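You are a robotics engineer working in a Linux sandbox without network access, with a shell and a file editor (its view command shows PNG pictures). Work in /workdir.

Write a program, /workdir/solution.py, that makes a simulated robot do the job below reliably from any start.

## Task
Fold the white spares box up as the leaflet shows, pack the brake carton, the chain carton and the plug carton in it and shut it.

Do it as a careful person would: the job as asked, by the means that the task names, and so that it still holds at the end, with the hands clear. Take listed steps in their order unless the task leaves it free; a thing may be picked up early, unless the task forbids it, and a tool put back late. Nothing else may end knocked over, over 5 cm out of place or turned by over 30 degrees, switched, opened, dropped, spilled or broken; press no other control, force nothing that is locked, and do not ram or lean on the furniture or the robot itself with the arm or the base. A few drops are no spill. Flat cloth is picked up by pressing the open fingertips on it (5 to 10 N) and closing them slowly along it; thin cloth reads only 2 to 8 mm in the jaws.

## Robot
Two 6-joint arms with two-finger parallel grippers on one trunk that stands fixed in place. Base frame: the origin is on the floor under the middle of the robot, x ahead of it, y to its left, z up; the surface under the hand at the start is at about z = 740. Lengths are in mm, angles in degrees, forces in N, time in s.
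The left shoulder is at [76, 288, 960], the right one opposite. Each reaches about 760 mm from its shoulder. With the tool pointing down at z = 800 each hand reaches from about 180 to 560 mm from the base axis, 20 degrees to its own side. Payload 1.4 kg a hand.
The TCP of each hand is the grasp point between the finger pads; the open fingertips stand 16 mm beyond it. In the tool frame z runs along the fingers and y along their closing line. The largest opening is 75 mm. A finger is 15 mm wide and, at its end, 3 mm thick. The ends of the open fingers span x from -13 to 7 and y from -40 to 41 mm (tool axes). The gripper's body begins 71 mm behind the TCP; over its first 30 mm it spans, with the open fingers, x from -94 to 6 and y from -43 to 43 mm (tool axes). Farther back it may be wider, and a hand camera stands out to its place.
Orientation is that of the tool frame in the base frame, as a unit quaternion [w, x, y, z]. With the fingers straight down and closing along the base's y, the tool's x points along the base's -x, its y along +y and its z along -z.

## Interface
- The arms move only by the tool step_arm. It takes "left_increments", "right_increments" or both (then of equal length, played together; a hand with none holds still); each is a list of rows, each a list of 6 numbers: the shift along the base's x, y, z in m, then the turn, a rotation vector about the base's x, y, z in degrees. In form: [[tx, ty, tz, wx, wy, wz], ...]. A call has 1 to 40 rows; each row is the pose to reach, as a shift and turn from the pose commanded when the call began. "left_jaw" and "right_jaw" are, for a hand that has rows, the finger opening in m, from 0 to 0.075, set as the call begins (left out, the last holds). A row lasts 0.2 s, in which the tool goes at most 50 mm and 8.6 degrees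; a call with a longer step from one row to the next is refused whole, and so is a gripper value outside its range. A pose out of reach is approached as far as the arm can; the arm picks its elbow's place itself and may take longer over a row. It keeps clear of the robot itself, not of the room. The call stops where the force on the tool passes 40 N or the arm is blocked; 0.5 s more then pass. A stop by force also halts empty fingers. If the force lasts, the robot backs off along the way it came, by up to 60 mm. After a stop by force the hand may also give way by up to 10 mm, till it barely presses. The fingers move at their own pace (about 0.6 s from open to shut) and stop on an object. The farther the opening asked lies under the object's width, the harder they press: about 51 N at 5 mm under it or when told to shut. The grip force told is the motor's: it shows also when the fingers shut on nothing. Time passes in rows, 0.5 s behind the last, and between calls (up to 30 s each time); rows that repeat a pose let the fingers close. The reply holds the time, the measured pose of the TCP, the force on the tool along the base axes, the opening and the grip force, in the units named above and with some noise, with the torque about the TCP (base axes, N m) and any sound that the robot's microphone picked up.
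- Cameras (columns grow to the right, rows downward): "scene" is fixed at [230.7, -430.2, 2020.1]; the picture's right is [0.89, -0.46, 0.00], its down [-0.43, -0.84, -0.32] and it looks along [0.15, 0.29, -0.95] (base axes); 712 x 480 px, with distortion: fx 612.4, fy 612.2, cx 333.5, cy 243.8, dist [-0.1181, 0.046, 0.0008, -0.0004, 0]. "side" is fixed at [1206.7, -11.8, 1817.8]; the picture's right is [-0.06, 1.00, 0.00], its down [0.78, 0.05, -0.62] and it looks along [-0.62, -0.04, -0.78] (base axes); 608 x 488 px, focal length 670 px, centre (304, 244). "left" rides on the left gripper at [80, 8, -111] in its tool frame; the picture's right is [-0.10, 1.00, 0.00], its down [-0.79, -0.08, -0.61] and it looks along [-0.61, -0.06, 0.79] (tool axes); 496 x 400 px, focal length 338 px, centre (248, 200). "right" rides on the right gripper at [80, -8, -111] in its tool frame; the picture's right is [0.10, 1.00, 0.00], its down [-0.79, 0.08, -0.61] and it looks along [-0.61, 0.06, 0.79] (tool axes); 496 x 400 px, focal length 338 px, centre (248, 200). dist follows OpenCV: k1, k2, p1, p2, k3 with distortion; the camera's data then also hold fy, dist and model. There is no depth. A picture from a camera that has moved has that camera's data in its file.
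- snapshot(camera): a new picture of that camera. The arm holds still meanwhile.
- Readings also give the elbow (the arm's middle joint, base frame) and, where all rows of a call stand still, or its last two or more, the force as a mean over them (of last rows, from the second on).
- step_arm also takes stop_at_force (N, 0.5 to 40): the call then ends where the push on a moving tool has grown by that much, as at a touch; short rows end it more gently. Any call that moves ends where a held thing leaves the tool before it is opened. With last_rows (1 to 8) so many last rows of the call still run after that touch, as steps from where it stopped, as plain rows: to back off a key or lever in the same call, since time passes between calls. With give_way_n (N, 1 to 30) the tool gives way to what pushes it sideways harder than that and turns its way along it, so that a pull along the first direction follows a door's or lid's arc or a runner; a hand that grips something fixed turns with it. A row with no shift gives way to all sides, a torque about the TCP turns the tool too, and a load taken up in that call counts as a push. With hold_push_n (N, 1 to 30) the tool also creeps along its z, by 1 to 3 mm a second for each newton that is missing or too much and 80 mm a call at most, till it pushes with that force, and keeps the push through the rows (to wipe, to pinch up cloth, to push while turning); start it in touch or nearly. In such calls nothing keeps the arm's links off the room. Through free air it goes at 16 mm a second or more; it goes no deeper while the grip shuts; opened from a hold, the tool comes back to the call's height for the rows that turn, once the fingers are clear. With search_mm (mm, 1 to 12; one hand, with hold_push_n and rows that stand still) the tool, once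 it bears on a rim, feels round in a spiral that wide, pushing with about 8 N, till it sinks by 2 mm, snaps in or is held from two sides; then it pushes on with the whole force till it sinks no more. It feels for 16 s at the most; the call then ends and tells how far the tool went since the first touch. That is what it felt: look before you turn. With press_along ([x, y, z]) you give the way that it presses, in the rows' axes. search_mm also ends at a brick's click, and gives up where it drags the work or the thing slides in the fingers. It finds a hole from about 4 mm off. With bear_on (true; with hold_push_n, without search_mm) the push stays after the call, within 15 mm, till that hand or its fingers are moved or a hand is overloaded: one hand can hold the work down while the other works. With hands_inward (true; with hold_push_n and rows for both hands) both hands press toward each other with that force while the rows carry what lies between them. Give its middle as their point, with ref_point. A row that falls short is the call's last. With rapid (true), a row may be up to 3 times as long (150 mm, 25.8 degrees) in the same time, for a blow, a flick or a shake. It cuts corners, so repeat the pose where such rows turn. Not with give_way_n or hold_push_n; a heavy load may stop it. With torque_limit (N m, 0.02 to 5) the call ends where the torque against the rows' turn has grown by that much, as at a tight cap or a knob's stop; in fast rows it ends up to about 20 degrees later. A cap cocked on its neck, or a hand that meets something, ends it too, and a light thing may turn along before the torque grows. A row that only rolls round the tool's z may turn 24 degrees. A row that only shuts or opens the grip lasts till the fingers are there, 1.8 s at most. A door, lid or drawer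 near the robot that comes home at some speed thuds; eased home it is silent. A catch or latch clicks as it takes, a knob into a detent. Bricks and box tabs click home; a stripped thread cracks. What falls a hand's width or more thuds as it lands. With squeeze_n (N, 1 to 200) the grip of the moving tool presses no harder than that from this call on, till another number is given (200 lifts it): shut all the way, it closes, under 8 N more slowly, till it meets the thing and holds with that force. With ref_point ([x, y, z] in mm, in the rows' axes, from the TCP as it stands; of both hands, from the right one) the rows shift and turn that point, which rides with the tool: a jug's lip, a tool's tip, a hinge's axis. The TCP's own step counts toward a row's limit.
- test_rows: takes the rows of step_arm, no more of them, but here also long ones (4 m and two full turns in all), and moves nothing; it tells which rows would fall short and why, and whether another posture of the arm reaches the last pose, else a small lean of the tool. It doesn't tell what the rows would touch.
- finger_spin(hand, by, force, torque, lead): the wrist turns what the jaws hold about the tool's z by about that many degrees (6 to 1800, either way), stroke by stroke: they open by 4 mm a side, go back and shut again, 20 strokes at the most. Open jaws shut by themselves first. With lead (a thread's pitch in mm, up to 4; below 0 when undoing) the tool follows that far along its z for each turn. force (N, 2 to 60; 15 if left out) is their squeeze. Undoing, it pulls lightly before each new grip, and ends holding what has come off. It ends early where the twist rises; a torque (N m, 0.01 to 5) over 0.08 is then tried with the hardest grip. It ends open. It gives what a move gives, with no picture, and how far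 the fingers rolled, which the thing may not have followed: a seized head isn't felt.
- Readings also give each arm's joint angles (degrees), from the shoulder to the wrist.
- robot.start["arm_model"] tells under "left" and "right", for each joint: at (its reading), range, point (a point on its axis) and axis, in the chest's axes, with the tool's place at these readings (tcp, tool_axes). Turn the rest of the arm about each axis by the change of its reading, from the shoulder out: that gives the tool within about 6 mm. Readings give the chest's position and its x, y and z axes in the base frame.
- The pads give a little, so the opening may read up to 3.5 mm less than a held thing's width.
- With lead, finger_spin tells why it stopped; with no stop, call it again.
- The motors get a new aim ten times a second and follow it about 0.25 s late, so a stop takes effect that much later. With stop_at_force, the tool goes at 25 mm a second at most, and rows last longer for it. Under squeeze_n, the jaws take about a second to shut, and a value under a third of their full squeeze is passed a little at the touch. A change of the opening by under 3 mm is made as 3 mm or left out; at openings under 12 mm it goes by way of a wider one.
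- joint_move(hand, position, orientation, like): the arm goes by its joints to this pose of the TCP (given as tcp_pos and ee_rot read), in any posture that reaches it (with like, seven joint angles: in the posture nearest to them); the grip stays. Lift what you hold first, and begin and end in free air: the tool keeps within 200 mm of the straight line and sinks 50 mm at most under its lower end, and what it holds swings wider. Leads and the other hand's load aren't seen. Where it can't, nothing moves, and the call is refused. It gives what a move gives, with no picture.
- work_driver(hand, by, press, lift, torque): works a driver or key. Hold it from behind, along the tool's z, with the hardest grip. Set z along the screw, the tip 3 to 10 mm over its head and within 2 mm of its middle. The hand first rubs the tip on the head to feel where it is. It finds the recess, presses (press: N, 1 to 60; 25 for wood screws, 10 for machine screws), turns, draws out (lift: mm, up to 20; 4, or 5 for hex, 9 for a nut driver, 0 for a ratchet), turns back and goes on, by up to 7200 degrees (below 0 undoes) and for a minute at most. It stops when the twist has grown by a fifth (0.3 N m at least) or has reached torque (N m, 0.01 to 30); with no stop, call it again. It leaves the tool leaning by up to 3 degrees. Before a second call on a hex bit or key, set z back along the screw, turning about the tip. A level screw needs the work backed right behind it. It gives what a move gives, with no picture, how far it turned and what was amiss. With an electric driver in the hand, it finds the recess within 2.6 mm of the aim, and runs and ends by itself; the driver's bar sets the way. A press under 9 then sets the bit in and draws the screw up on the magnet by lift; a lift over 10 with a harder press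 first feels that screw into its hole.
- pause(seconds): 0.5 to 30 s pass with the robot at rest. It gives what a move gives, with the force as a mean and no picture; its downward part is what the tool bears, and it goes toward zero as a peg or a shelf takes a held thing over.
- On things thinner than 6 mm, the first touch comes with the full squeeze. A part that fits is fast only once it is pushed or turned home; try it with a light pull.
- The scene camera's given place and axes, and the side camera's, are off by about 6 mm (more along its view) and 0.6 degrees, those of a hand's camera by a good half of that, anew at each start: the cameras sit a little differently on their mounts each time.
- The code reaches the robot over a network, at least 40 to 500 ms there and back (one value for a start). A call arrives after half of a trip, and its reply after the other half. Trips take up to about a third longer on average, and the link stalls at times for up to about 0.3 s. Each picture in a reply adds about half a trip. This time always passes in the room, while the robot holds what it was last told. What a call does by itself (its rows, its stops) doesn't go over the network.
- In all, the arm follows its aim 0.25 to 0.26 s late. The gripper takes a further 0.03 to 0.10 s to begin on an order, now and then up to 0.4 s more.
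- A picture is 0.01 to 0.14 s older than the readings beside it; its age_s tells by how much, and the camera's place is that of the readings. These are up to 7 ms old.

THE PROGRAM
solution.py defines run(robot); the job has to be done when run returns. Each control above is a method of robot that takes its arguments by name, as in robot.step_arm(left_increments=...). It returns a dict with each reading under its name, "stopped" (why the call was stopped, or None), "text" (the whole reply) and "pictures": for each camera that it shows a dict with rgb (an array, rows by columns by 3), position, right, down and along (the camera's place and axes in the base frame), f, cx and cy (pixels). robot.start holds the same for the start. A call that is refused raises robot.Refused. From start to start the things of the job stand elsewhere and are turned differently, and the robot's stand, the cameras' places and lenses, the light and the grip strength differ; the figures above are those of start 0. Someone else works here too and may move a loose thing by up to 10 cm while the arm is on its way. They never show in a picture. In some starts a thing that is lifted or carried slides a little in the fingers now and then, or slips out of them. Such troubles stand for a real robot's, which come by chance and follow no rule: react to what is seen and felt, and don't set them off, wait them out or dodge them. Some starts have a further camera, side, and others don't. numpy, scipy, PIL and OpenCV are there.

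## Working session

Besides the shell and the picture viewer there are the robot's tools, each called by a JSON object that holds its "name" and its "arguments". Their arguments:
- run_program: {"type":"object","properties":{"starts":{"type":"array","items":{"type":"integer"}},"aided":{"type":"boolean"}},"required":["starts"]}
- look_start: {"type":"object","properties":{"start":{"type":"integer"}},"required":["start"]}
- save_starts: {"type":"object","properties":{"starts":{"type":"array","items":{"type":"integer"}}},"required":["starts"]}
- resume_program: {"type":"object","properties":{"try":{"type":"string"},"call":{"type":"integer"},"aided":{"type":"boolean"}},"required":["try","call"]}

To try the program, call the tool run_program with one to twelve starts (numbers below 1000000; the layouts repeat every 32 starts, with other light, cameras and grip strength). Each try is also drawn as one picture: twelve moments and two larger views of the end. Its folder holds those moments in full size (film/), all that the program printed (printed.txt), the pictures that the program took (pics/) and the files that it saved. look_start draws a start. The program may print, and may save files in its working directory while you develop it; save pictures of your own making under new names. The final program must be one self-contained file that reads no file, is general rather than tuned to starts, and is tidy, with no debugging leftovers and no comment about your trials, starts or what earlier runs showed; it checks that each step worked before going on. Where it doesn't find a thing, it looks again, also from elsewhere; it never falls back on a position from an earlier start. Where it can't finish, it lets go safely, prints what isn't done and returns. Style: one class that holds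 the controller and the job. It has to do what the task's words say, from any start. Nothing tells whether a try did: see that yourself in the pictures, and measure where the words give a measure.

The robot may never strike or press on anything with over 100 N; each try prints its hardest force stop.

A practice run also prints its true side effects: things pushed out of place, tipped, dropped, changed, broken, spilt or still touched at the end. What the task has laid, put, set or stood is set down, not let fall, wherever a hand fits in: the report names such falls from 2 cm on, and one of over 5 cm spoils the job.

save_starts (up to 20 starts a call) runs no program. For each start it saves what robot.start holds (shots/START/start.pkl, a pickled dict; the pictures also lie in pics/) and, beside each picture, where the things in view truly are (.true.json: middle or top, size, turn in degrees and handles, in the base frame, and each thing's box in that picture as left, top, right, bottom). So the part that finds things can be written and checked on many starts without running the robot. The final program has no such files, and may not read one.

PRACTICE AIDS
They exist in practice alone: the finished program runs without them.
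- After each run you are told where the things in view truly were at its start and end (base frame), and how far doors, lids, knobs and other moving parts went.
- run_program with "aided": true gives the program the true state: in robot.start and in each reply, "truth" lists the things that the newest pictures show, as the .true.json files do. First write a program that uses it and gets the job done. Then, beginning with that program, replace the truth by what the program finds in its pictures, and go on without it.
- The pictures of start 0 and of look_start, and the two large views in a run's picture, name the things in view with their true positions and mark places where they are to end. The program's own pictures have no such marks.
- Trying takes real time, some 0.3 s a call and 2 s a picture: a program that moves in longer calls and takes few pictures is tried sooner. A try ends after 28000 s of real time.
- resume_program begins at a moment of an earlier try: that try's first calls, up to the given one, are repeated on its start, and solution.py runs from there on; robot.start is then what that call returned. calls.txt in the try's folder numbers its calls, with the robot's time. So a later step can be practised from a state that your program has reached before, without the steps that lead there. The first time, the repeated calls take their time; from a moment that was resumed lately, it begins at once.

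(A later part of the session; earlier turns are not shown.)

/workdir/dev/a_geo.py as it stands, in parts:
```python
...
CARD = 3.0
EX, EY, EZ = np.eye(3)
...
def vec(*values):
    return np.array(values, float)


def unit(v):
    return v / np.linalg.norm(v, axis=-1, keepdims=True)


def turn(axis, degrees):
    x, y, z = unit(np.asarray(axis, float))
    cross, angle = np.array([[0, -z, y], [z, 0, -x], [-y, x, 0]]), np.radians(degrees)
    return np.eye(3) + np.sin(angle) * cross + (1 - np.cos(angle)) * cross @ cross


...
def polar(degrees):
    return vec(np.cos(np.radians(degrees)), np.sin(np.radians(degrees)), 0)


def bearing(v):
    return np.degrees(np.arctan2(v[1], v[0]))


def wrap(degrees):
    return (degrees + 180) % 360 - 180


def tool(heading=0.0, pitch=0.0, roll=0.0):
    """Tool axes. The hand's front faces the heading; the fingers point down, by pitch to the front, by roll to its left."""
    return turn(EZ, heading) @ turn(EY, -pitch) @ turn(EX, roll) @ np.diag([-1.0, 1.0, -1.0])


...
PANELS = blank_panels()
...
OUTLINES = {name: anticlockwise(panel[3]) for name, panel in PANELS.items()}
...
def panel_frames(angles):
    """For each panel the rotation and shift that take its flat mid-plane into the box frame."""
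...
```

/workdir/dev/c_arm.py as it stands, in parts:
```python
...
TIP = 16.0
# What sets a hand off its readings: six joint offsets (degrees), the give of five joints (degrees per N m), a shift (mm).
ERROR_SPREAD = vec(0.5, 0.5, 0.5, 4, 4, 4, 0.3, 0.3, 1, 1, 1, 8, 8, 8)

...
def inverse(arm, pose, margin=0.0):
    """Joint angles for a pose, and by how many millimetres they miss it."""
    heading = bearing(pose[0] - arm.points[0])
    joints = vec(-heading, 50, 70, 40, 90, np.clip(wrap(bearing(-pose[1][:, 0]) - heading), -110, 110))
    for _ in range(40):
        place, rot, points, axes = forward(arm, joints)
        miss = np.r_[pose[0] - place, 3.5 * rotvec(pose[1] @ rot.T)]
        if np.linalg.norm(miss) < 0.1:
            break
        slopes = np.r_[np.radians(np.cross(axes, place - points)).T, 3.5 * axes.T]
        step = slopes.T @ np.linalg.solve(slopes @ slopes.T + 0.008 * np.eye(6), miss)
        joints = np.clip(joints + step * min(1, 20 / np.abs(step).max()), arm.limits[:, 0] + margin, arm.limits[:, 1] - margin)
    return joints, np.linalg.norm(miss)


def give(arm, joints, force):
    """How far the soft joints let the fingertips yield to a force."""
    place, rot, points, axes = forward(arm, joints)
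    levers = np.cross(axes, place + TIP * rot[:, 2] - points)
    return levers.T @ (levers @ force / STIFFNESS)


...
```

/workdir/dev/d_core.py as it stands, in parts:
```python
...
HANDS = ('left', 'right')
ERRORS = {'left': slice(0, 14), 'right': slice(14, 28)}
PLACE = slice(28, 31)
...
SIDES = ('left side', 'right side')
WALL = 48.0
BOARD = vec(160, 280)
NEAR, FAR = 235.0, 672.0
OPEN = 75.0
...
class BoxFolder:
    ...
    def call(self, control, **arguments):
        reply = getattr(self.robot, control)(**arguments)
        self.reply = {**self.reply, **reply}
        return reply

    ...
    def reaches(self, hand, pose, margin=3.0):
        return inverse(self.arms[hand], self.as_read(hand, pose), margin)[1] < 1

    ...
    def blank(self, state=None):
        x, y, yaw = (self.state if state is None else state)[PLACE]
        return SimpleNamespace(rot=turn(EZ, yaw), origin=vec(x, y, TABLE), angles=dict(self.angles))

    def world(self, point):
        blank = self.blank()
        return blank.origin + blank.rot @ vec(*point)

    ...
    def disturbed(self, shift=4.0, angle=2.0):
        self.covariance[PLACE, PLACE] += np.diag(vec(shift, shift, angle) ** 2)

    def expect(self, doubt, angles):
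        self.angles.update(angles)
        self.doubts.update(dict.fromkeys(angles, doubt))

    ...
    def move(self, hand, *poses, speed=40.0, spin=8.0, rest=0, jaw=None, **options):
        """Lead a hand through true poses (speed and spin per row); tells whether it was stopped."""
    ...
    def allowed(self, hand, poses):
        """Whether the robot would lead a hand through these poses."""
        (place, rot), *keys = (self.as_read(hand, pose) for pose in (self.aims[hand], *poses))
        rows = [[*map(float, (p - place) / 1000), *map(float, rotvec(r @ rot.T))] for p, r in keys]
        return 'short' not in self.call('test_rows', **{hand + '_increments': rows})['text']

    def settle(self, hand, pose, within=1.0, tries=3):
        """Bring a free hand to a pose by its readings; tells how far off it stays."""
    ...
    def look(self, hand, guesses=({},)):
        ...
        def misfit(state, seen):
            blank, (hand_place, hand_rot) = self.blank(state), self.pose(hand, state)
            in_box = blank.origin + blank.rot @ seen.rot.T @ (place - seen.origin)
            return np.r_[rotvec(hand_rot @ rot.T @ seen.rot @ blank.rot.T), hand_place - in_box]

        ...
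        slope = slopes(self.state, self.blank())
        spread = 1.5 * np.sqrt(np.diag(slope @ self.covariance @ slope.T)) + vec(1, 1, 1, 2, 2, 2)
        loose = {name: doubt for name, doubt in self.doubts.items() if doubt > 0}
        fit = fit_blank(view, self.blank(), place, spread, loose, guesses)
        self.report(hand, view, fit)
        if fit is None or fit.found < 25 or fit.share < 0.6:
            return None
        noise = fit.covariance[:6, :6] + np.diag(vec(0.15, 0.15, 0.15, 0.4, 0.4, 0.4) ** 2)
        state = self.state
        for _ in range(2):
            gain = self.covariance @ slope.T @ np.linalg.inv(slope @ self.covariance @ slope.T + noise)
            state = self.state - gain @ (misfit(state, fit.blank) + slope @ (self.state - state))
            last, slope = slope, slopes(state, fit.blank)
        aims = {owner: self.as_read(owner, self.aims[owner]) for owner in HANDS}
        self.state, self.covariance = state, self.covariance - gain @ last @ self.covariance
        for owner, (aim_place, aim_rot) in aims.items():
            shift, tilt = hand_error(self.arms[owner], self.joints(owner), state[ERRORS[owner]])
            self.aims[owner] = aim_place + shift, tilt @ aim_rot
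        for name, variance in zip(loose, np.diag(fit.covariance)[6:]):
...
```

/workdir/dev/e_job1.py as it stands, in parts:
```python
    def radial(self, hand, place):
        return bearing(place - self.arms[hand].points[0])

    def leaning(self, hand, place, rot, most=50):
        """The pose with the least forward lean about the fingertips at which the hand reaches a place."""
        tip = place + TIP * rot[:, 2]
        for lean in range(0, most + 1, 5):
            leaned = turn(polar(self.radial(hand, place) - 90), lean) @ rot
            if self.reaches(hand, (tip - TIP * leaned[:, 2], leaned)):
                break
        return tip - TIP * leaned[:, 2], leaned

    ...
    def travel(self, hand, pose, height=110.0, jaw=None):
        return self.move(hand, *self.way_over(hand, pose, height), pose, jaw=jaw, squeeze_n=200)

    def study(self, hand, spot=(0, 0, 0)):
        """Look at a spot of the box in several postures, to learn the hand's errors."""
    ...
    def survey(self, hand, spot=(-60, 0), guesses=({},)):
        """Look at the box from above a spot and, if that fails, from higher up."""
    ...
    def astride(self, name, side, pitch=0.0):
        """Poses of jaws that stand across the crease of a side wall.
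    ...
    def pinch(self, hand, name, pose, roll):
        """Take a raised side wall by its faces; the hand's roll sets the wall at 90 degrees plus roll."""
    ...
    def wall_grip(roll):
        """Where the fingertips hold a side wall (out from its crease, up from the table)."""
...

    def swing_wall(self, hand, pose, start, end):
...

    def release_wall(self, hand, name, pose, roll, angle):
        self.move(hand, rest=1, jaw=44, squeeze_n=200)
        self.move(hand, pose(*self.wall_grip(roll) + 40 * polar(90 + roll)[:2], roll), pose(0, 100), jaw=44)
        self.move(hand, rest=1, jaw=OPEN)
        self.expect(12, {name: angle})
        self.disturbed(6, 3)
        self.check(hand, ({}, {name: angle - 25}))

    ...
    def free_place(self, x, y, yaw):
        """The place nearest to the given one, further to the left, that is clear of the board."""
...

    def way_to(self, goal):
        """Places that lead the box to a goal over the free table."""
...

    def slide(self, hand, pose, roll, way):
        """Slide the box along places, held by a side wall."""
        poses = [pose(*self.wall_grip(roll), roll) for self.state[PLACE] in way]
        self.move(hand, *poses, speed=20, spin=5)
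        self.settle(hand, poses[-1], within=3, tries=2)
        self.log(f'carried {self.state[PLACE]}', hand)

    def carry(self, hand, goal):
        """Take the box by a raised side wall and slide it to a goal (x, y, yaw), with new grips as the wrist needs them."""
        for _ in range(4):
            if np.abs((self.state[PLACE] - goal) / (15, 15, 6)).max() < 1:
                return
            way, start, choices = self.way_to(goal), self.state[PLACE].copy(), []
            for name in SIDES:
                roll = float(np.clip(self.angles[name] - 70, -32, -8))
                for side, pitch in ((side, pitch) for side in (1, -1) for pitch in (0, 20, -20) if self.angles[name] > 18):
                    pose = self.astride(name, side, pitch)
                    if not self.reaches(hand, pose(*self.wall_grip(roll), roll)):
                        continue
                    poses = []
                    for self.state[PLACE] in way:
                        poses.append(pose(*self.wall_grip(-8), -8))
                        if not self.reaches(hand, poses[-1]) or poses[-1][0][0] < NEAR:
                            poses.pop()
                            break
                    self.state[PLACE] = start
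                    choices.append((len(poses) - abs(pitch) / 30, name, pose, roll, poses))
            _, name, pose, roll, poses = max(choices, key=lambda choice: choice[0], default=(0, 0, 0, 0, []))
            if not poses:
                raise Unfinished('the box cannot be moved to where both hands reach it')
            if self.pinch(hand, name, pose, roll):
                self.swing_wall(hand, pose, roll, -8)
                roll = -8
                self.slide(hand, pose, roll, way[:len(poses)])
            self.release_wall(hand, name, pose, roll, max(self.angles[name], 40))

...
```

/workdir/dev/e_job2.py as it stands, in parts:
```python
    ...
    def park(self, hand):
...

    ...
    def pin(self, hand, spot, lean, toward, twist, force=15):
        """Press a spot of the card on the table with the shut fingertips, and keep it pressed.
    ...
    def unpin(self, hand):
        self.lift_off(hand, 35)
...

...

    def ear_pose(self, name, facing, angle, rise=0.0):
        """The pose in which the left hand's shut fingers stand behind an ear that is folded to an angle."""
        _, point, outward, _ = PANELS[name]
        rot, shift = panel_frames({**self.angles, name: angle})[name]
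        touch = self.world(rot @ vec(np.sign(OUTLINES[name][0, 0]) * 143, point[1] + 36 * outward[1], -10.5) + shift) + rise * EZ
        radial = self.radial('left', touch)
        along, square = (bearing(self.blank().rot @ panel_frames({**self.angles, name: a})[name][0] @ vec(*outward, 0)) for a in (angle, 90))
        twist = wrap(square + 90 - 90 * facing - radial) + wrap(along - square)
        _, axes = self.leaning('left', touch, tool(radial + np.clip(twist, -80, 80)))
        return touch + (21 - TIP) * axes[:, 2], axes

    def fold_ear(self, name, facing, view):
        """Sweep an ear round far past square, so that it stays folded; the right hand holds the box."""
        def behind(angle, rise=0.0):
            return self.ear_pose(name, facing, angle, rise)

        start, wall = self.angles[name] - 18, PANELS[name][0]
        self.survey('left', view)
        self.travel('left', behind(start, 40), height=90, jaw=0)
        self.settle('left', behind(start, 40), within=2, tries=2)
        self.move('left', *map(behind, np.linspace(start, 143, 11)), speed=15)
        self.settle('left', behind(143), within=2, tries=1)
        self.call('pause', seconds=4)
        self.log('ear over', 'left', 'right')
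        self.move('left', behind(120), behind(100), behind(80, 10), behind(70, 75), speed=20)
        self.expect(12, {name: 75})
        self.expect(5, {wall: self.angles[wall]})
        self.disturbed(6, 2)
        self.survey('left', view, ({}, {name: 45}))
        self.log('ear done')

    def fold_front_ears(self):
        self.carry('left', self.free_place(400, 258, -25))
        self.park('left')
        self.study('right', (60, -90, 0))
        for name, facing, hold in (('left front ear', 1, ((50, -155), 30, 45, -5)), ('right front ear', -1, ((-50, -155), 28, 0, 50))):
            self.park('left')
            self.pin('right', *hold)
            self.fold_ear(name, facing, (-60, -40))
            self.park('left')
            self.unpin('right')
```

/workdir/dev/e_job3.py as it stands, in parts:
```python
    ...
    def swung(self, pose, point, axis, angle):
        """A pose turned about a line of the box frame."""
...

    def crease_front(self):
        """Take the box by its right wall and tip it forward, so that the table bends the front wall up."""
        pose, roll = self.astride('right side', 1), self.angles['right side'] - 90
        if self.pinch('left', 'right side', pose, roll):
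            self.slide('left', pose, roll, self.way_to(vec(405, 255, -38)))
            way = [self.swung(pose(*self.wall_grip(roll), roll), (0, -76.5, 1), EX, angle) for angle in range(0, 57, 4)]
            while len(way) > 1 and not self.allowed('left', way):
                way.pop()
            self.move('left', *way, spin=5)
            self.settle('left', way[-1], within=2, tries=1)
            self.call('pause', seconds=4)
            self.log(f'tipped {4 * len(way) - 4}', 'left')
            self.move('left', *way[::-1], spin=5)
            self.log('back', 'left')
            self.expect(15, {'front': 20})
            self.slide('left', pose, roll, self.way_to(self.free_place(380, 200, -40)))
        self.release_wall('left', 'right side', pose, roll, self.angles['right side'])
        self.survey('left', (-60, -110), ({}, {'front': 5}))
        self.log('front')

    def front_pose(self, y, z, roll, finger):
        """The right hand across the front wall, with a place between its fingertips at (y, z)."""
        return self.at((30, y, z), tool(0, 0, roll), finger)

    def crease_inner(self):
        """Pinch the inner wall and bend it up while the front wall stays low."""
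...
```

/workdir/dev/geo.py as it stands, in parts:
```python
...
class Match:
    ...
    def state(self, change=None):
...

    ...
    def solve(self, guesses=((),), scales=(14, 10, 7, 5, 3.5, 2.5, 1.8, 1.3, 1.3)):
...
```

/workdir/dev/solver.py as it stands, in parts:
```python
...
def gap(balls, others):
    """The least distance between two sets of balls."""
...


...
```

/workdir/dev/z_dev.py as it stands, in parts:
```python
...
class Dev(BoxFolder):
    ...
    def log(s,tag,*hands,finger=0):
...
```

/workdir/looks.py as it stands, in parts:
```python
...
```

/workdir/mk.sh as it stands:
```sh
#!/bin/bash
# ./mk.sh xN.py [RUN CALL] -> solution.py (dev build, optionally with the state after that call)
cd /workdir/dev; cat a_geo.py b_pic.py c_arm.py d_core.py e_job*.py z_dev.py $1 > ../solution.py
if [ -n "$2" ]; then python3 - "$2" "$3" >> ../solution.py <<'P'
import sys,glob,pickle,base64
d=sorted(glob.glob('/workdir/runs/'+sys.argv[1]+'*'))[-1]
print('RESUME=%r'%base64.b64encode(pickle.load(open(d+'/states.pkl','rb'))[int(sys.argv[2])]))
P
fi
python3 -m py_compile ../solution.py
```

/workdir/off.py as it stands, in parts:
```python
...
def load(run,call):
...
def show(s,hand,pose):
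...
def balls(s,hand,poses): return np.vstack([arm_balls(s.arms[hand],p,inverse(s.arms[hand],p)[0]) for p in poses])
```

```bash
cd /workdir
python3 - <<'E'
import re
def sub(f,a,b):
    s=open(f).read(); assert s.count(a)==1,(f,a,s.count(a)); open(f,'w').write(s.replace(a,b))
sub('dev/c_arm.py','1, 1, 1, 8, 8, 8)','1, 1, 1, 3.5, 3.5, 1.5)')
sub('dev/d_core.py',"""        state = self.state
        for _ in range(2):
""","""        state, miss = self.state, misfit(self.state, fit.blank)
        surprise = miss @ np.linalg.solve(slope @ self.covariance @ slope.T + noise, miss)
        if surprise > 15:
            self.disturbed(0.5 * np.linalg.norm(miss[3:5]), 0.5 * abs(miss[2]))
            noise = noise * max(1.0, miss @ np.linalg.solve(slope @ self.covariance @ slope.T + noise, miss) / 10)
        for _ in range(2):
""")
s=open('dev/e_job1.py').read()
a=s.index("    def slide(self"); b=s.index("    def carry(self")
s=s[:a]+'''    def slide(self, hand, way):
        """Slide the box along places; the wall in the hand is lifted a little meanwhile."""
        blank, (place, rot) = self.blank(), self.pose(hand)
        self.aims[hand] = place, rot

        def held(rise):
            swing = self.blank().rot @ blank.rot.T
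            return self.blank().origin + swing @ (place - blank.origin) + rise * EZ, swing @ rot

        poses = [held(10), *(held(10) for self.state[PLACE] in way)]
        self.move(hand, *poses, speed=20, spin=5)
        self.settle(hand, poses[-1], within=3, tries=2)
        self.move(hand, held(1))
        self.log(f'carried {self.state[PLACE]}', hand)

'''+s[b:]
s=s.replace("""    def carry(self, hand, goal):""","""    def carry(self, hand, goal, walls=SIDES):""")
s=s.replace("""            for name in SIDES:
                roll = float(np.clip(self.angles[name] - 70, -32, -8))""","""            for name in walls:
                roll = float(np.clip(self.angles[name] - 70, -32, SQUARE))""")
s=s.replace("poses.append(pose(*self.wall_grip(-8), -8))","poses.append(pose(*self.wall_grip(SQUARE), SQUARE))")
s=s.replace("""                self.swing_wall(hand, pose, roll, -8)
                roll = -8
                self.slide(hand, pose, roll, way[:len(poses)])""","""                self.swing_wall(hand, pose, roll, SQUARE)
                roll = SQUARE
                self.slide(hand, way[:len(poses)])""")
s=s.replace("""        self.move(hand, rest=1, jaw=44, squeeze_n=200)
        self.move(hand, pose(*self.wall_grip(roll) + 40 * polar(90 + roll)[:2], roll), pose(0, 100), jaw=44)
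        self.move(hand, rest=1, jaw=OPEN)
""","""        self.move(hand, rest=1, jaw=44, squeeze_n=200)
        self.move(hand, pose(*self.wall_grip(roll) + 40 * polar(90 + roll)[:2], roll), pose(0, 100), jaw=44)
        self.move(hand, rest=1, jaw=OPEN)
        self.log('let go')
""")
open('dev/e_job1.py','w').write(s)
sub('dev/d_core.py','WALL = 48.0\n','WALL = 48.0\nSQUARE = 4.0\n')
sub('dev/e_job2.py','self.angles[name] - 18,','self.angles[name] - 14,')
sub('dev/e_job2.py','((-50, -155), 28, 0, 50)','((-50, -155), 28, 0, 50, 22)')
sub('dev/e_job2.py',"self.study('right', (60, -90, 0))","self.study('right', (30, -125, 0))")
s=open('dev/e_job3.py').read()
a=s.index("    def crease_front(self"); b=s.index("    def front_pose(self")
s=s[:a]+'''    def crease_front(self):
        """Take the box by its right wall and tip it forward, so that the table bends the front wall up."""
        pose = self.astride('right side', 1)
        if self.pinch('left', 'right side', pose, SQUARE):
            self.slide('left', self.way_to(vec(405, 255, -38)))
            place, rot = self.aims['left']
            way = [self.swung((place + 4 * EZ, rot), (0, -76.5, 5), EX, angle) for angle in range(0, 57, 4)]
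            while len(way) > 1 and not self.allowed('left', way):
                way.pop()
            self.move('left', *way, spin=5)
            self.call('pause', seconds=4)
            self.log(f'tipped {4 * len(way) - 4}', 'left')
            self.move('left', *way[::-1], (place, rot), spin=5)
            self.log('back', 'left')
            self.expect(15, {'front': 20})
        self.release_wall('left', 'right side', pose, SQUARE, 87)
        self.survey('left', (-60, -110), ({}, {'front': 5}))
        self.log('front')

'''+s[b:]
open('dev/e_job3.py','w').write(s)
E
cat > dev/x2.py <<'E'
def job(s):
    s.covariance[25:28,25:28]=np.diag(vec(3.5,3.5,1.5)**2)
    s.fold_front_ears()
    s.crease_front()
    s.carry('left', s.free_place(380, 200, -40), ['left side'])
    s.pin('left',(-30,40),20,-125,0)
    s.survey('right',(40,-170))
    s.crease_inner()
    print(s.state[14:28])
E
./mk.sh x2.py 051 123
```

```text
(no output)
```

{"name": "resume_program", "arguments": {"try": "051_start4", "call": 123, "aided": true}}

```text
start 4: the program ran to its end; ended at 387 s after 106 calls; force stops 1, the hardest at 40 N; side effects: spares box is still touched; picture: runs/052_start4/film.png
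truly, at the start (base frame, mm): white spares box middle [410.0, 186.0, 741.0], turned -98.0 degrees; brake carton middle [234.0, -101.0, 762.0], turned -72.0 degrees; white spares box inside top [412.0, 186.0, 743.0], turned -98.0 degrees; chain carton middle [316.0, -80.0, 761.0], turned -82.0 degrees; plug carton middle [399.0, -60.0, 763.0], turned -73.0 degrees; spares board middle [311.0, -82.0, 746.0], turned -76.0 degrees; white spares box front wall middle [310.0, 201.0, 741.0], turned to -0.0 degrees (shut 90.0, open 0.0); white spares box right front ear middle [291.0, 82.0, 741.0], turned to -0.0 degrees (shut 90.0, open 0.0); white spares box wall top middle [283.0, 205.0, 741.0], turned to -0.0 degrees (shut 90.0, open 0.0); white spares box inner wall middle [257.0, 208.0, 741.0], turned to -0.0 degrees (shut 90.0, open 0.0); white spares box right side middle [393.0, 67.0, 741.0], turned to 0.0 degrees (shut 90.0, open 0.0); white spares box left front ear middle [326.0, 320.0, 741.0], turned to -0.0 degrees (shut 90.0, open 0.0); white spares box left side middle [427.0, 305.0, 741.0], turned to 0.0 degrees (shut 90.0, open 0.0); white spares box back wall middle [510.0, 171.0, 741.0], turned to -0.0 degrees (shut 90.0, open 0.0); white spares box right back ear middle [492.0, 52.0, 741.0], turned to 0.0 degrees (shut 90.0, open 0.0); white spares box left back ear middle [527.0, 291.0, 741.0], turned to 0.0 degrees (shut 90.0, open 0.0)
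truly, at the end (base frame, mm): white spares box middle [383.0, 216.0, 741.0], turned -38.0 degrees; brake carton middle [234.0, -101.0, 762.0], turned -72.0 degrees; white spares box inside top [384.0, 217.0, 743.0], turned -38.0 degrees; chain carton middle [316.0, -81.0, 761.0], turned -82.0 degrees; plug carton middle [399.0, -60.0, 763.0], turned -73.0 degrees; white spares box back wall middle [445.0, 295.0, 742.0], turned to 0.0 degrees (shut 90.0, open 0.0); white spares box left side middle [307.0, 276.0, 766.0], turned to 89.4 degrees (shut 90.0, open 0.0); white spares box left back ear middle [360.0, 359.0, 765.0], turned to -20.4 degrees (shut 90.0, open 0.0); white spares box left front ear middle [281.0, 196.0, 766.0], turned to 79.9 degrees (shut 90.0, open 0.0); white spares box right side middle [459.0, 156.0, 766.0], turned to 88.4 degrees (shut 90.0, open 0.0); white spares box right back ear middle [527.0, 229.0, 765.0], turned to -16.9 degrees (shut 90.0, open 0.0); white spares box front wall middle [321.0, 137.0, 742.0], turned to -0.0 degrees (shut 90.0, open 0.0); white spares box lid middle [504.0, 370.0, 742.0], turned to -0.0 degrees (shut 90.0, open 0.0); white spares box right front ear middle [385.0, 101.0, 766.0], turned to 58.2 degrees (shut 90.0, open 0.0); white spares box inner wall middle [287.0, 94.0, 742.0], turned to -1.0 degrees (shut 90.0, open 0.0); white spares box wall top middle [304.0, 115.0, 742.0], turned to 2.1 degrees (shut 90.0, open 0.0)
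truly, parts that move: white spares box front wall turns from 90 (shut) to 0 (open) degrees: -0 at the start, -4.3 to 10.6 on the way, -0 at the end; white spares box right front ear turns from 90 (shut) to 0 (open) degrees: -0 at the start, -37.6 to 103.2 on the way, 58.2 at the end; white spares box wall top turns from 90 (shut) to 0 (open) degrees: -0 at the start, -0.3 to 15.8 on the way, 2.1 at the end; white spares box inner wall turns from 90 (shut) to 0 (open) degrees: -0 at the start, -1.1 to 6.4 on the way, -1 at the end; white spares box right side turns from 90 (shut) to 0 (open) degrees: 0 at the start, 0 to 150.5 on the way, 88.4 at the end; white spares box left front ear turns from 90 (shut) to 0 (open) degrees: -0 at the start, -41.5 to 139.6 on the way, 79.9 at the end; white spares box left side turns from 90 (shut) to 0 (open) degrees: 0 at the start, -0.2 to 151.5 on the way, 89.4 at the end; white spares box back wall turns from 90 (shut) to 0 (open) degrees: -0 at the start, -1.3 to 8.8 on the way, 0 at the end
[193 #127] pinched: l tip[-99.2  -1.6  26.1] F[0 0 1] w2 ls=93 box(342, 249, -77, 0)
[200 #131] carried [400. 258. -25.]: l tip[-96.2  -2.1  27.3] F[-1  1  2] w2  box(400, 252, -25, 0)
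[203 #134] let go: ls=89
   #148 stopped in row 6 (right hand): touch
[225 #149] pinned: r tip[  49.8 -156.1   -0.9] F[ 3  2 14] w0 
[244 #155] ear over: l tip[-69.1 -50.9  27.5] F[-1  0  0] w0 r tip[  50.7 -154.6   -1.4] F[ 3 -3 16] w0 lfe=139
[249 #158] ear done: lfe=81 ls=86
   #166 stopped in row 4 (right hand): touch
[269 #167] pinned: r tip[ -49.6 -155.1    1.3] F[-2 -2 18] w0  box(399, 248, -25, 0)
[288 #175] ear over: l tip[ 68.3 -52.1  26.7] F[ 3 -1 -2] w0 r tip[ -52.  -147.8    0.4] F[ 0 -1 15] w0 rfe=103 rs=80 box(382, 269, -17, 0)
[294 #178] ear done: rfe=59 rs=82
[311 #186] pinched: l tip[99.8  0.4 24.6] F[-1  1  4] w2 fw=-1 rs=93 box(381, 250, -17, 0)
[314 #188] carried [405. 255. -38.]: l tip[100.8   0.5  25.6] F[-1 -1  2] w2 wt=1 box(396, 231, -36, 0)
[323 #191] tipped 56: l tip[103.9 -51.2  93.7] F[ 3 -1 16] w2 fw=11 rfe=60 wt=16 iw=6 rs=86 bw=-1 box(381, 209, -44, 32)
[326 #192] back: l tip[101.6  10.7  31.9] F[-6 -3 10] w2 fw=-4 rfe=58 wt=5 iw=1 rs=94 ls=88 bw=9 rbe=-32 box(401, 234, -37, 9)
[330 #195] let go: fw=0 rs=89 bw=0 rbe=-17 box(400, 233, -37, 0)
[334 #198] front: 
[343 #204] pinched: l tip[-96.6  -1.4  28.8] F[-1  0  3] w2 ls=92
[348 #208] carried [380. 220. -40.]: l tip[-93.7  -2.7  32.4] F[-1  0  2] w2  box(381, 212, -39, 1)
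[350 #211] let go: ls=90 box(381, 212, -39, 0)
   #215 stopped in row 6 (left hand): touch
[359 #216] pinned: l tip[-27.4  41.4   2.8] F[-1  0 14] w0 
   #221 stopped in row 5 (right hand): the force on the tool passed its limit at 40 N (the readings are from after the stop); th
[371 #222] pinched: r tip[  31.2 -164.2   12.5] F[ 0 -1 -1] w0 wt=2 iw=-1 box(383, 216, -38, 0)
[380 #224] held: r tip[  31.3 -125.8   27.8] F[ 0 -6  0] w0 
[387 #229] inner: 
[ 0.5 -0.1 -0.1  3.5  2.3 -1.9  0.1 -0.2  0.2  1.3 -0.1  0.3 -0.1  1.4]
```

```bash
cd /workdir; cat dev/solver.py; cat tr.py; sed -n 160,178p runs/052_start4/calls.txt | cut -c1-150
```

```text
from scipy.spatial.distance import cdist
# Balls that enclose a shut hand: middle in tool axes, radius.
HAND_BALLS = np.array([(0, 0, 10, 7), (-5, 0, -5, 14), (-15, 0, -22, 22), (-27, 0, -42, 33), (-42, 0, -64, 48), (-45, 0, -100, 58),
                       (80, 0, -111, 32), (30, 0, -130, 30), (-45, 0, -160, 50)], float)


def hand_balls(pose):
    return np.c_[pose[0] + HAND_BALLS[:, :3] @ pose[1].T, HAND_BALLS[:, 3]]


def arm_balls(arm, pose, joints):
    points = forward(arm, joints)[2]
    links = np.vstack([np.linspace(points[2], points[3], 5), points[4:]])
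    return np.vstack([hand_balls(pose), np.c_[links, np.full(len(links), 48)]])


def gap(balls, others):
    """The least distance between two sets of balls."""
    return (cdist(balls[:, :3], others[:, :3]) - balls[:, 3:] - others[:, 3]).min(initial=1000)


def best_pin(self, hand, spots, others):
    """The cost and the pose at which a hand best pins the card at one of the spots, clear of the other arm's balls."""
    arm, blank, card = self.arms[hand], self.blank(), card_points(self.angles)
    card = card[card[:, 2] > 8]
    card = np.c_[blank.origin + card @ blank.rot.T, np.zeros(len(card))]
    choices = []
    for spot in spots:
        tip = blank.origin + blank.rot @ vec(*spot, CARD)
        radial = self.radial(hand, tip)
        for lean, toward in [(0, 0)] + [(lean, toward) for lean in (15, 28, 38) for toward in range(0, 360, 45)]:
            for twist in (-90, -45, 0, 45, 90):
                rot = turn(polar(radial + toward - 90), lean) @ tool(radial + twist)
                pose = tip - TIP * rot[:, 2], rot
                own = 0.4 * lean + 0.03 * abs(twist) + 4 * max(0.0, 10 - gap(hand_balls(pose), card))
                choices.append((own + 2 * max(0.0, 50 - gap(hand_balls(pose), others)), own, pose))
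    best = np.inf, None
    for least, own, pose in sorted(choices, key=lambda choice: choice[0])[:400]:
        if least >= best[0]:
            break
        joints, miss = inverse(arm, pose, 9)
        cost = own + 2 * max(0.0, 50 - gap(arm_balls(arm, pose, joints), others))
        if miss < 1 and cost < best[0] and self.allowed(hand, [(pose[0] - 15 * EZ, pose[1])]):
            best = cost, pose
    return best

# python3 tr.py RUN first last hand [finger]
import sys;from off import *
d=sorted(glob.glob('/workdir/runs/'+sys.argv[1].replace('last','')+'*'))[-1]; H=pickle.load(open(d+'/states.pkl','rb'))
for n in range(int(sys.argv[2]),int(sys.argv[3])+1):
    s=S.Dev.__new__(S.Dev); s.__dict__.update(pickle.loads(H[n])); h=sys.argv[4]
    print(n,s.tip(h,float(sys.argv[5]) if len(sys.argv)>5 else 0),(s.force(h)@s.blank().rot).round(),s.joints(h).round())
160 253.4 s step_arm
161 257.6 s step_arm
162 258.8 s step_arm
163 263.4 s step_arm
164 264.2 s step_arm
165 265.6 s step_arm
166 267.0 s step_arm
167 269.2 s step_arm
168 271.6 s step_arm
169 271.6 s snapshot
170 275.3 s step_arm
171 276.0 s step_arm
172 276.8 s step_arm
173 283.0 s step_arm
174 283.8 s step_arm
175 288.4 s pause
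176 291.6 s step_arm
177 293.7 s step_arm
178 293.8 s snapshot
```

```bash
cd /workdir; ls runs/052_start4/ | tr '\n' ' ' | cut -c1-600; ls runs/052_start4/pics | tr '\n' ' '; python3 looks.py 052 170,178 0.9
```

```text
calls.txt film film.png look135.png look138.png look140.png look142.png look144.png look151.png look158.png look169.png look178.png look196.png look198.png look212.png look218.png look229.png pics printed.txt solution.py states.pkl view135.pkl view138.pkl view140.pkl view142.pkl view144.pkl view151.pkl view158.pkl view169.pkl view178.pkl view196.pkl view198.pkl view212.pkl view218.pkl view229.pkl 
150_left.json 150_left.png 163_left.json 163_left.png 167_right.json 167_right.png 169_right.json 169_right.png 171_right.json 171_right.png 173_right.json 173_right.png 181_left.json 181_left.png 189_left.json 189_left.png 202_left.json 202_left.png 212_left.json 212_left.png 232_left.json 232_left.png 234_left.json 234_left.png 249_left.json 249_left.png 256_right.json 256_right.png 268_right.json 268_right.png Traceback (most recent call last):
  File "/workdir/looks.py", line 6, in <module>
    im=cv2.resize(cv2.resize(cv2.imread(f[0]),(496,400)),None,fx=sc,fy=sc,interpolation=cv2.INTER_AREA);cv2.putText(im,n,(3,16),0,0.55,(0,255,255),2);ims.append(im)
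                                        ~^^^
IndexError: list index out of range
```

```bash
cd /workdir; cat > /tmp/q.py <<'E'
import sys; sys.path.insert(0,'/workdir')
from off import *
s=load('052',169)
s.state[PLACE]=vec(400,255,-25)
for name,facing,pins in (('right front ear',-1,[((-50,-155),28,0,50),((-20,-160),28,0,50),((0,-165),28,0,50),((0,-165),35,30,50),((0,-165),35,20,20),((-20,-165),35,20,80)]),('left front ear',1,[((50,-155),30,45,-5),((20,-160),30,45,-5),((0,-160),30,45,-5)])):
    B=balls(s,'left',[s.ear_pose(name,facing,a) for a in np.linspace(-30,143,8)])
    for spot,lean,toward,twist in pins:
        tip=s.world((*spot,3)); radial=s.radial('right',tip); rot=turn(polar(radial+toward-90),lean)@tool(radial+twist); pose=(tip-16*rot[:,2],rot)
        j=inverse(s.arms['right'],pose,3)
        print(name,spot,lean,toward,twist,'gap',round(gap(balls(s,'right',[pose]),B)),j[0].round(),round(j[1]),unit(give(s.arms['right'],j[0],-EZ)).round(2), np.linalg.norm(give(s.arms['right'],j[0],-20*EZ)).round())
E
python3 /tmp/q.py; python3 tr.py 052 165 176 right
```

```text
right front ear (-50, -155) 28 0 50 gap 15 [ 67.  45.  99.   8.  92. -46.] 0 [-0.4 -0.7 -0.6] 48.0
right front ear (-20, -160) 28 0 50 gap -3 [ 63.  45. 100.   7.  92. -46.] 0 [-0.5 -0.6 -0.6] 48.0
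right front ear (0, -165) 28 0 50 gap -13 [ 61.  44. 101.   7.  92. -46.] 0 [-0.5 -0.6 -0.6] 47.0
right front ear (0, -165) 35 30 50 gap -34 [ 53.  43. 105.   2.  72. -48.] 0 [-0.4 -0.7 -0.6] 51.0
right front ear (0, -165) 35 20 20 gap -43 [ 53.  43. 104.   0.  77. -19.] 0 [-0.4 -0.7 -0.6] 50.0
right front ear (-20, -165) 35 20 80 gap 11 [ 61.  42. 134. -15.  92. 115.] 612 [-0.3 -0.8 -0.5] 44.0
left front ear (50, -155) 30 45 -5 gap 22 [43. 57. 74. 29. 66.  1.] 0 [-0.2 -0.6 -0.7] 36.0
left front ear (20, -160) 30 45 -5 gap -3 [46. 55. 79. 27. 66.  0.] 0 [-0.1 -0.7 -0.7] 35.0
left front ear (0, -160) 30 45 -5 gap -20 [48. 54. 81. 26. 66.  0.] 0 [-0.1 -0.7 -0.7] 35.0
165 [ -50.5 -153.5   13.6] [-0.  0.  2.] [ 67.  41. 103.   4.  90. -44.]
166 [ -50.1 -152.7    4.7] [ 0.  1. -0.] [ 67.  43. 103.   3.  90. -44.]
167 [ -49.6 -155.1    1.3] [-2. -2. 18.] [ 68.  41. 110.  -9.  92. -44.]
168 [ -49.8 -156.2    0.2] [-3. -5. 23.] [ 68.  41. 113. -12.  92. -44.]
169 [ -50.7 -152.9    0.2] [-3. -5. 23.] [ 68.  41. 113. -12.  92. -44.]
170 [ -50.7 -153.5   -0.6] [-3. -8. 26.] [ 68.  41. 114. -14.  93. -44.]
171 [ -50.7 -153.5   -0.6] [-4. -8. 26.] [ 68.  41. 114. -14.  93. -44.]
172 [ -50.7 -153.5   -0.6] [-4. -7. 26.] [ 68.  41. 114. -14.  93. -44.]
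173 [ -52.  -147.8    0.4] [-2. -1. 14.] [ 68.  41. 114. -16.  92. -45.]
174 [ -52.  -147.8    0.4] [-1. -1. 16.] [ 68.  41. 114. -16.  92. -45.]
175 [ -52.  -147.8    0.4] [-0. -1. 15.] [ 68.  41. 114. -16.  92. -45.]
176 [ -52.1 -147.7    0.4] [-2. -2. 16.] [ 68.  41. 114. -16.  92. -45.]
```

```bash
cd /workdir; python3 - <<'E'
s=open('dev/e_job2.py').read()
a=s.index("    def ear_pose(self")
s=s[:a]+'''    def ear_pose(self, hand, name, facing, angle, rise=0.0):
        """The pose in which a hand's shut fingers stand behind an ear that is folded to an angle.

        As far as the wrist lets it, the hand's front faces the ear's end (facing 1) or its crease (-1)."""
        _, point, outward, _ = PANELS[name]
        (rot, shift), (square, _) = (panel_frames({**self.angles, name: a})[name] for a in (angle, 90))
        touch = self.world(rot @ vec(np.sign(OUTLINES[name][0, 0]) * 143, point[1] + 37 * outward[1], -CARD / 2) + shift)
        along, square, inward = (self.blank().rot @ v for v in (rot @ vec(*outward, 0), square @ vec(*outward, 0), rot[:, 2]))
        radial = self.radial(hand, touch)
        twist = wrap(bearing(square) + 90 - 90 * facing - radial) + wrap(bearing(along) - bearing(square))
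        _, axes = self.leaning(hand, touch + (rise - 5) * EZ, tool(radial + np.clip(twist, *TWISTS[hand])))
        corners = SHUT_FINGERS @ axes.T
        lead = corners[np.argmax(corners @ inward)]
        tip = touch - (lead @ inward) * inward - 0.5 * (lead @ along) * along + (rise - 21) * EZ
        return tip - TIP * axes[:, 2], axes

    def fold_ear(self, hand, name, facing, view):
        """Sweep an ear round far past square, so that it stays folded; the other hand holds the box."""
        def behind(angle, rise=0.0):
            return self.ear_pose(hand, name, facing, angle, rise)

        self.survey(hand, view)
        start, wall = self.angles[name] - 14, PANELS[name][0]
        self.travel(hand, behind(start, 40), height=90, jaw=0)
        self.settle(hand, behind(start, 40), within=2, tries=2)
        self.move(hand, *map(behind, np.linspace(start, 146, 11)), speed=15)
        self.settle(hand, behind(146), within=2, tries=1)
        self.call('pause', seconds=4)
        self.log('ear over', hand, OTHER[hand])
        self.move(hand, behind(120), behind(100), behind(80, 10), behind(70, 75), speed=20)
        self.expect(12, {name: 78})
        self.expect(5, {wall: self.angles[wall]})
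        self.disturbed(6, 2)
        self.survey(hand, view, ({}, {name: 45}))
        self.log('ear done')

    def fold_front_ears(self):
        self.carry('left', self.free_place(408, 250, -38))
        self.park('left')
        self.study('right', (30, -125, 0))
        for hand, view, hold in (('left', (-60, -40), ((50, -155), 25, 45, -5)), ('right', (50, -120), ((-30, 40), 15, -125, 0))):
            self.pin(OTHER[hand], *hold)
            self.fold_ear(hand, hand + ' front ear', 1, view)
            self.park(hand)
            self.unpin(OTHER[hand])
'''
open('dev/e_job2.py','w').write(s)
s=open('dev/d_core.py').read()
s=s.replace("ERRORS = {","OTHER = {'left': 'right', 'right': 'left'}\nTWISTS = {'left': (-80, 80), 'right': (-100, 95)}\nERRORS = {")
s=s.replace("WALL = 48.0\n","SHUT_FINGERS = np.array([(x, sign * y, z) for x, y, z in ((6, 3, 0), (-6, 3, 0), (6, 9, -21), (-24, 6, -21)) for sign in (-1, 1)], float)\nWALL = 48.0\n")
open('dev/d_core.py','w').write(s)
s=open('dev/e_job3.py').read()
s=s.replace("            self.slide('left', self.way_to(vec(405, 255, -38)))\n            place, rot = self.aims['left']\n","            place, rot = self.aims['left'] = self.pose('left')\n")
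open('dev/e_job3.py','w').write(s)
E
./mk.sh x2.py 051 123; cat > /tmp/q.py <<'E'
import sys; sys.path.insert(0,'/workdir')
from off import *
s=load('052',169)
s.state[PLACE]=vec(408,250,-38)
for hand,pins in (('left',[((50,-155),30,45,-5),((50,-155),25,45,-5),((60,-155),15,60,-5),((70,-155),15,45,30),((70,-160),10,45,-30)]),('right',[((-30,40),20,-125,0),((-30,40),15,-125,0),((-50,40),5,-125,0),((-50,50),0,0,30)])):
    name=hand+' front ear'; P=[s.ear_pose(hand,name,1,a) for a in np.linspace(-32,146,7)]
    for p in P: print('  ',show(s,hand,p),s.reaches(hand,p),p[0].round())
    B=balls(s,hand,P); o=OTHER[hand]
    for spot,lean,toward,twist in pins:
        tip=s.world((*spot,3)); radial=s.radial(o,tip); rot=turn(polar(radial+toward-90),lean)@tool(radial+twist); pose=(tip-16*rot[:,2],rot)
        j=inverse(s.arms[o],pose,3)
        print(name,spot,lean,toward,twist,'gap',round(gap(balls(s,o,[pose]),B)),j[0].round(),round(j[1]), np.linalg.norm(give(s.arms[o],j[0],-20*EZ)).round())
E
python3 /tmp/q.py
```

```text
   l tip[-140.  -89.   25.] lean 0 to 10 twist -87 True [243. 266. 781.]
   l tip[-120. -101.   26.] lean 0 to 16 twist -84 True [251. 245. 782.]
   l tip[ -91. -114.   27.] lean 0 to 22 twist -79 True [266. 216. 783.]
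   l tip[ -72. -104.   29.] lean 0 to 21 twist -50 True [287. 212. 785.]
   l tip[-61. -86.  29.] lean 0 to 18 twist -23 True [307. 219. 785.]
   l tip[-60. -65.  29.] lean 0 to 14 twist 2 True [321. 236. 785.]
   l tip[-69. -46.  29.] lean 0 to 9 twist 27 True [325. 256. 785.]
left front ear (50, -155) 30 45 -5 gap 17 [45. 54. 80. 27. 66.  0.] 0 35.0
left front ear (50, -155) 25 45 -5 gap 7 [47. 56. 75. 33. 71.  1.] 0 31.0
left front ear (60, -155) 15 60 -5 gap -4 [47. 67. 52. 55. 76.  1.] 0 23.0
left front ear (70, -155) 15 45 30 gap -23 [ 50.  60.  65.  45.  79. -30.] 0 24.0
left front ear (70, -160) 10 45 -30 gap 8 [46. 64. 58. 52. 82. 25.] 0 23.0
   r tip[146. -86.  25.] lean 50 to 3 twist 96 False [461.  84. 775.]
   r tip[ 128. -104.   26.] lean 50 to 3 twist 96 False [436.  80. 776.]
   r tip[ 103. -105.   27.] lean 50 to 2 twist 95 False [417.  95. 777.]
   r tip[ 73. -98.  28.] lean 50 to 0 twist 94 False [397. 119. 778.]
   r tip[ 65. -79.  28.] lean 50 to 0 twist 92 False [403. 138. 779.]
   r tip[ 60. -60.  29.] lean 15 to -0 twist 64 True [415. 163. 784.]
   r tip[ 70. -40.  28.] lean 25 to -1 twist 37 True [434. 170. 783.]
right front ear (-30, 40) 20 -125 0 gap 49 [-7. 55. 82. 57. 75. -8.] 0 27.0
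right front ear (-30, 40) 15 -125 0 gap 40 [-5. 51. 87. 52. 79. -6.] 0 22.0
right front ear (-50, 40) 5 -125 0 gap 30 [ -4.  42. 101.  40.  86.  -2.] 0 13.0
right front ear (-50, 50) 0 0 30 gap 16 [ -7.  39. 105.  35.  90.  27.] 0 11.0
```

```bash
cd /workdir; cat > /tmp/q.py <<'E'
import sys; sys.path.insert(0,'/workdir')
from off import *
s=load('052',169)
print(s.arms['right'].limits.T)
for W in ((408,250,-38),(380,205,-40)):
  s.state[PLACE]=vec(*W)
  for pt in ((135,-95),(100,-110),(60,-80),(70,-45)):
    tip=s.world((*pt,27)); rad=s.radial('right',tip); o=[]
    for tw in (-110,-100,-90,-75,-45,0,45,60,75,90,100,110):
        p=s.leaning('right',tip+16*EZ,tool(rad+tw)); o.append(f"{tw}:{np.degrees(np.arccos(min(1,-p[1][2,2]))):.0f}" if s.reaches('right',p) else f'{tw}:x')
    print(pt,round(np.linalg.norm((tip-s.arms['right'].points[0])[:2])),round(rad),*o)
E
python3 /tmp/q.py
```

```text
[[-148.  -88.    2.  -88.    2. -118.]
 [ 173.  118.  175.   88.  178.  118.]]
(135, -95) 557 45 -110:0 -100:5 -90:5 -75:10 -45:10 0:15 45:10 60:10 75:x 90:x 100:x 110:x
(100, -110) 539 48 -110:0 -100:0 -90:0 -75:5 -45:10 0:10 45:10 60:10 75:x 90:x 100:x 110:x
(60, -80) 568 52 -110:5 -100:5 -90:10 -75:10 -45:15 0:15 45:15 60:10 75:x 90:x 100:x 110:x
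(70, -45) 603 51 -110:10 -100:15 -90:15 -75:20 -45:20 0:25 45:20 60:20 75:x 90:x 100:x 110:x
(135, -95) 501 44 -110:0 -100:0 -90:0 -75:0 -45:0 0:0 45:0 60:0 75:x 90:x 100:x 110:x
(100, -110) 483 48 -110:0 -100:0 -90:0 -75:0 -45:0 0:0 45:0 60:0 75:x 90:x 100:x 110:x
(60, -80) 513 52 -110:0 -100:0 -90:0 -75:0 -45:0 0:5 45:0 60:0 75:x 90:x 100:x 110:x
(70, -45) 548 51 -110:0 -100:0 -90:5 -75:5 -45:10 0:15 45:15 60:10 75:x 90:x 100:x 110:x
```

```bash
cd /workdir; cat > /tmp/q.py <<'E'
import sys; sys.path.insert(0,'/workdir')
from off import *
s=load('052',169)
for h in HANDS:
  A=s.arms[h]; tip=A.points[0]*vec(1,1,0)+400*polar(20)+783*EZ
  for tw in (-110,-90,-60,0,60,75,90,110):
    j,m=inverse(A,(tip,tool(20+tw))); print(h,tw,j.round(),round(m))
  print(A.axes.round(2),A.home)
E
python3 /tmp/q.py
```

```text
left -110 [ -14.   38.  101.   41.   90. -104.] 0
left -90 [-14.  40.  96.  43.  90. -84.] 0
left -60 [-15.  44.  89.  46.  90. -55.] 0
left 0 [-20.  49.  81.  50.  90.  -0.] 0
left 60 [-25.  44.  89.  46.  90.  55.] 0
left 75 [-26.  42.  93.  45.  90.  69.] 0
left 90 [-26.  40.  96.  43.  90.  84.] 0
left 110 [-26.  38. 101.  41.  90. 104.] 0
[[ 0.   0.  -1. ]
 [ 0.5  0.9  0. ]
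 [ 0.5  0.9  0. ]
 [ 0.5  0.9  0. ]
 [ 0.9 -0.5 -0. ]
 [ 0.  -0.   1. ]] [27.9 10.3 94.3 75.6 90.4 27.6]
right -110 [ 14.  38. 101.  41.  90. 104.] 0
right -90 [14. 40. 96. 43. 90. 84.] 0
right -60 [15. 44. 89. 46. 90. 55.] 0
right 0 [20. 49. 81. 50. 90.  0.] 0
right 60 [ 25.  44.  89.  46.  90. -55.] 0
right 75 [ 31.  16. 141.  18. 104. 118.] 632
right 90 [ 25.  19. 134.  26.  96. 118.] 563
right 110 [ 22.  21. 129.  30.  91. 118.] 480
[[ 0.   0.   1. ]
 [-0.5  0.8  0. ]
 [-0.5  0.8  0. ]
 [-0.5  0.8  0. ]
 [-0.8 -0.5 -0. ]
 [ 0.   0.  -1. ]] [32.3 18.1 89.4 72.1 89.5 32.2]
```

```bash
cd /workdir; python3 - <<'E'
s=open('dev/c_arm.py').read()
s=s.replace("""    heading = bearing(pose[0] - arm.points[0])
    joints = vec(-heading, 50, 70, 40, 90, np.clip(wrap(bearing(-pose[1][:, 0]) - heading), -110, 110))
""","""    heading, sense = bearing(pose[0] - arm.points[0]), np.sign(arm.axes[0, 2])
    joints = vec(sense * heading, 50, 70, 40, 90, -sense * np.clip(wrap(bearing(-pose[1][:, 0]) - heading), -110, 110))
""")
open('dev/c_arm.py','w').write(s)
s=open('dev/e_job2.py').read()
s=s.replace("((50, -155), 25, 45, -5)","((60, -158), 22, 45, -25)")
open('dev/e_job2.py','w').write(s)
E
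./mk.sh x2.py 051 123; cat > /tmp/q.py <<'E'
import sys; sys.path.insert(0,'/workdir')
from off import *
s=load('052',169)
s.state[PLACE]=vec(408,250,-38)
for hand,pins in (('left',[((60,-158),22,45,-25),((60,-160),18,45,-45),((60,-160),15,45,-70),((40,-160),20,60,-60)]),('right',[((-30,40),20,-125,0),((-30,40),15,-125,0),((-50,40),5,-125,0),((-50,50),0,0,30)])):
    name=hand+' front ear'; P=[s.ear_pose(hand,name,1,a) for a in np.linspace(-32,146,7)]
    for p in P*(hand=='right'): print('  ',show(s,hand,p),s.reaches(hand,p),p[0].round())
    B=balls(s,hand,P); o=OTHER[hand]
    for spot,lean,toward,twist in pins:
        tip=s.world((*spot,3)); radial=s.radial(o,tip); rot=turn(polar(radial+toward-90),lean)@tool(radial+twist); pose=(tip-16*rot[:,2],rot)
        j=inverse(s.arms[o],pose,3)
        print(name,spot,lean,toward,twist,'gap',round(gap(balls(s,o,[pose]),B)),j[0].round(),round(j[1]), np.linalg.norm(give(s.arms[o],j[0],-20*EZ)).round())
E
python3 /tmp/q.py
```

```text
left front ear (60, -158) 22 45 -25 gap 26 [45. 57. 73. 36. 73. 19.] 0 31.0
left front ear (60, -160) 18 45 -45 gap 33 [44. 58. 72. 39. 76. 38.] 0 30.0
left front ear (60, -160) 15 45 -70 gap 4 [44. 57. 75. 40. 78. 62.] 0 32.0
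left front ear (40, -160) 20 60 -60 gap 17 [44. 61. 68. 44. 71. 50.] 0 32.0
   r tip[142. -95.  25.] lean 0 to -44 twist 97 False [461.  88. 781.]
   r tip[ 126. -107.   26.] lean 0 to -45 twist 98 True [442.  88. 782.]
   r tip[ 106. -115.   27.] lean 0 to -48 twist 98 True [421.  94. 783.]
   r tip[  85. -103.   28.] lean 5 to 2 twist 97 True [411. 116. 783.]
   r tip[ 59. -84.  29.] lean 5 to -0 twist 93 True [402. 146. 784.]
   r tip[ 60. -60.  29.] lean 15 to -0 twist 64 True [415. 163. 784.]
   r tip[ 70. -40.  28.] lean 25 to -1 twist 37 True [434. 170. 783.]
right front ear (-30, 40) 20 -125 0 gap 49 [-7. 55. 82. 57. 75. -8.] 0 27.0
right front ear (-30, 40) 15 -125 0 gap 40 [-5. 51. 87. 52. 79. -6.] 0 22.0
right front ear (-50, 40) 5 -125 0 gap 30 [ -4.  42. 101.  40.  86.  -2.] 0 13.0
right front ear (-50, 50) 0 0 30 gap 16 [ -7.  39. 105.  35.  90.  27.] 0 11.0
```

```bash
cd /workdir; sed -i 's/((60, -158), 22, 45, -25)/((60, -160), 20, 45, -45)/' dev/e_job2.py; sed -i 's/if self.reaches(hand, (tip - TIP \* leaned\[:, 2\], leaned)):/if self.reaches(hand, (tip - TIP * leaned[:, 2], leaned), 8):/' dev/e_job1.py; grep -n "leaned), 8" dev/e_job1.py; ./mk.sh x2.py 051 123
```

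```text
9:            if self.reaches(hand, (tip - TIP * leaned[:, 2], leaned), 8):
```

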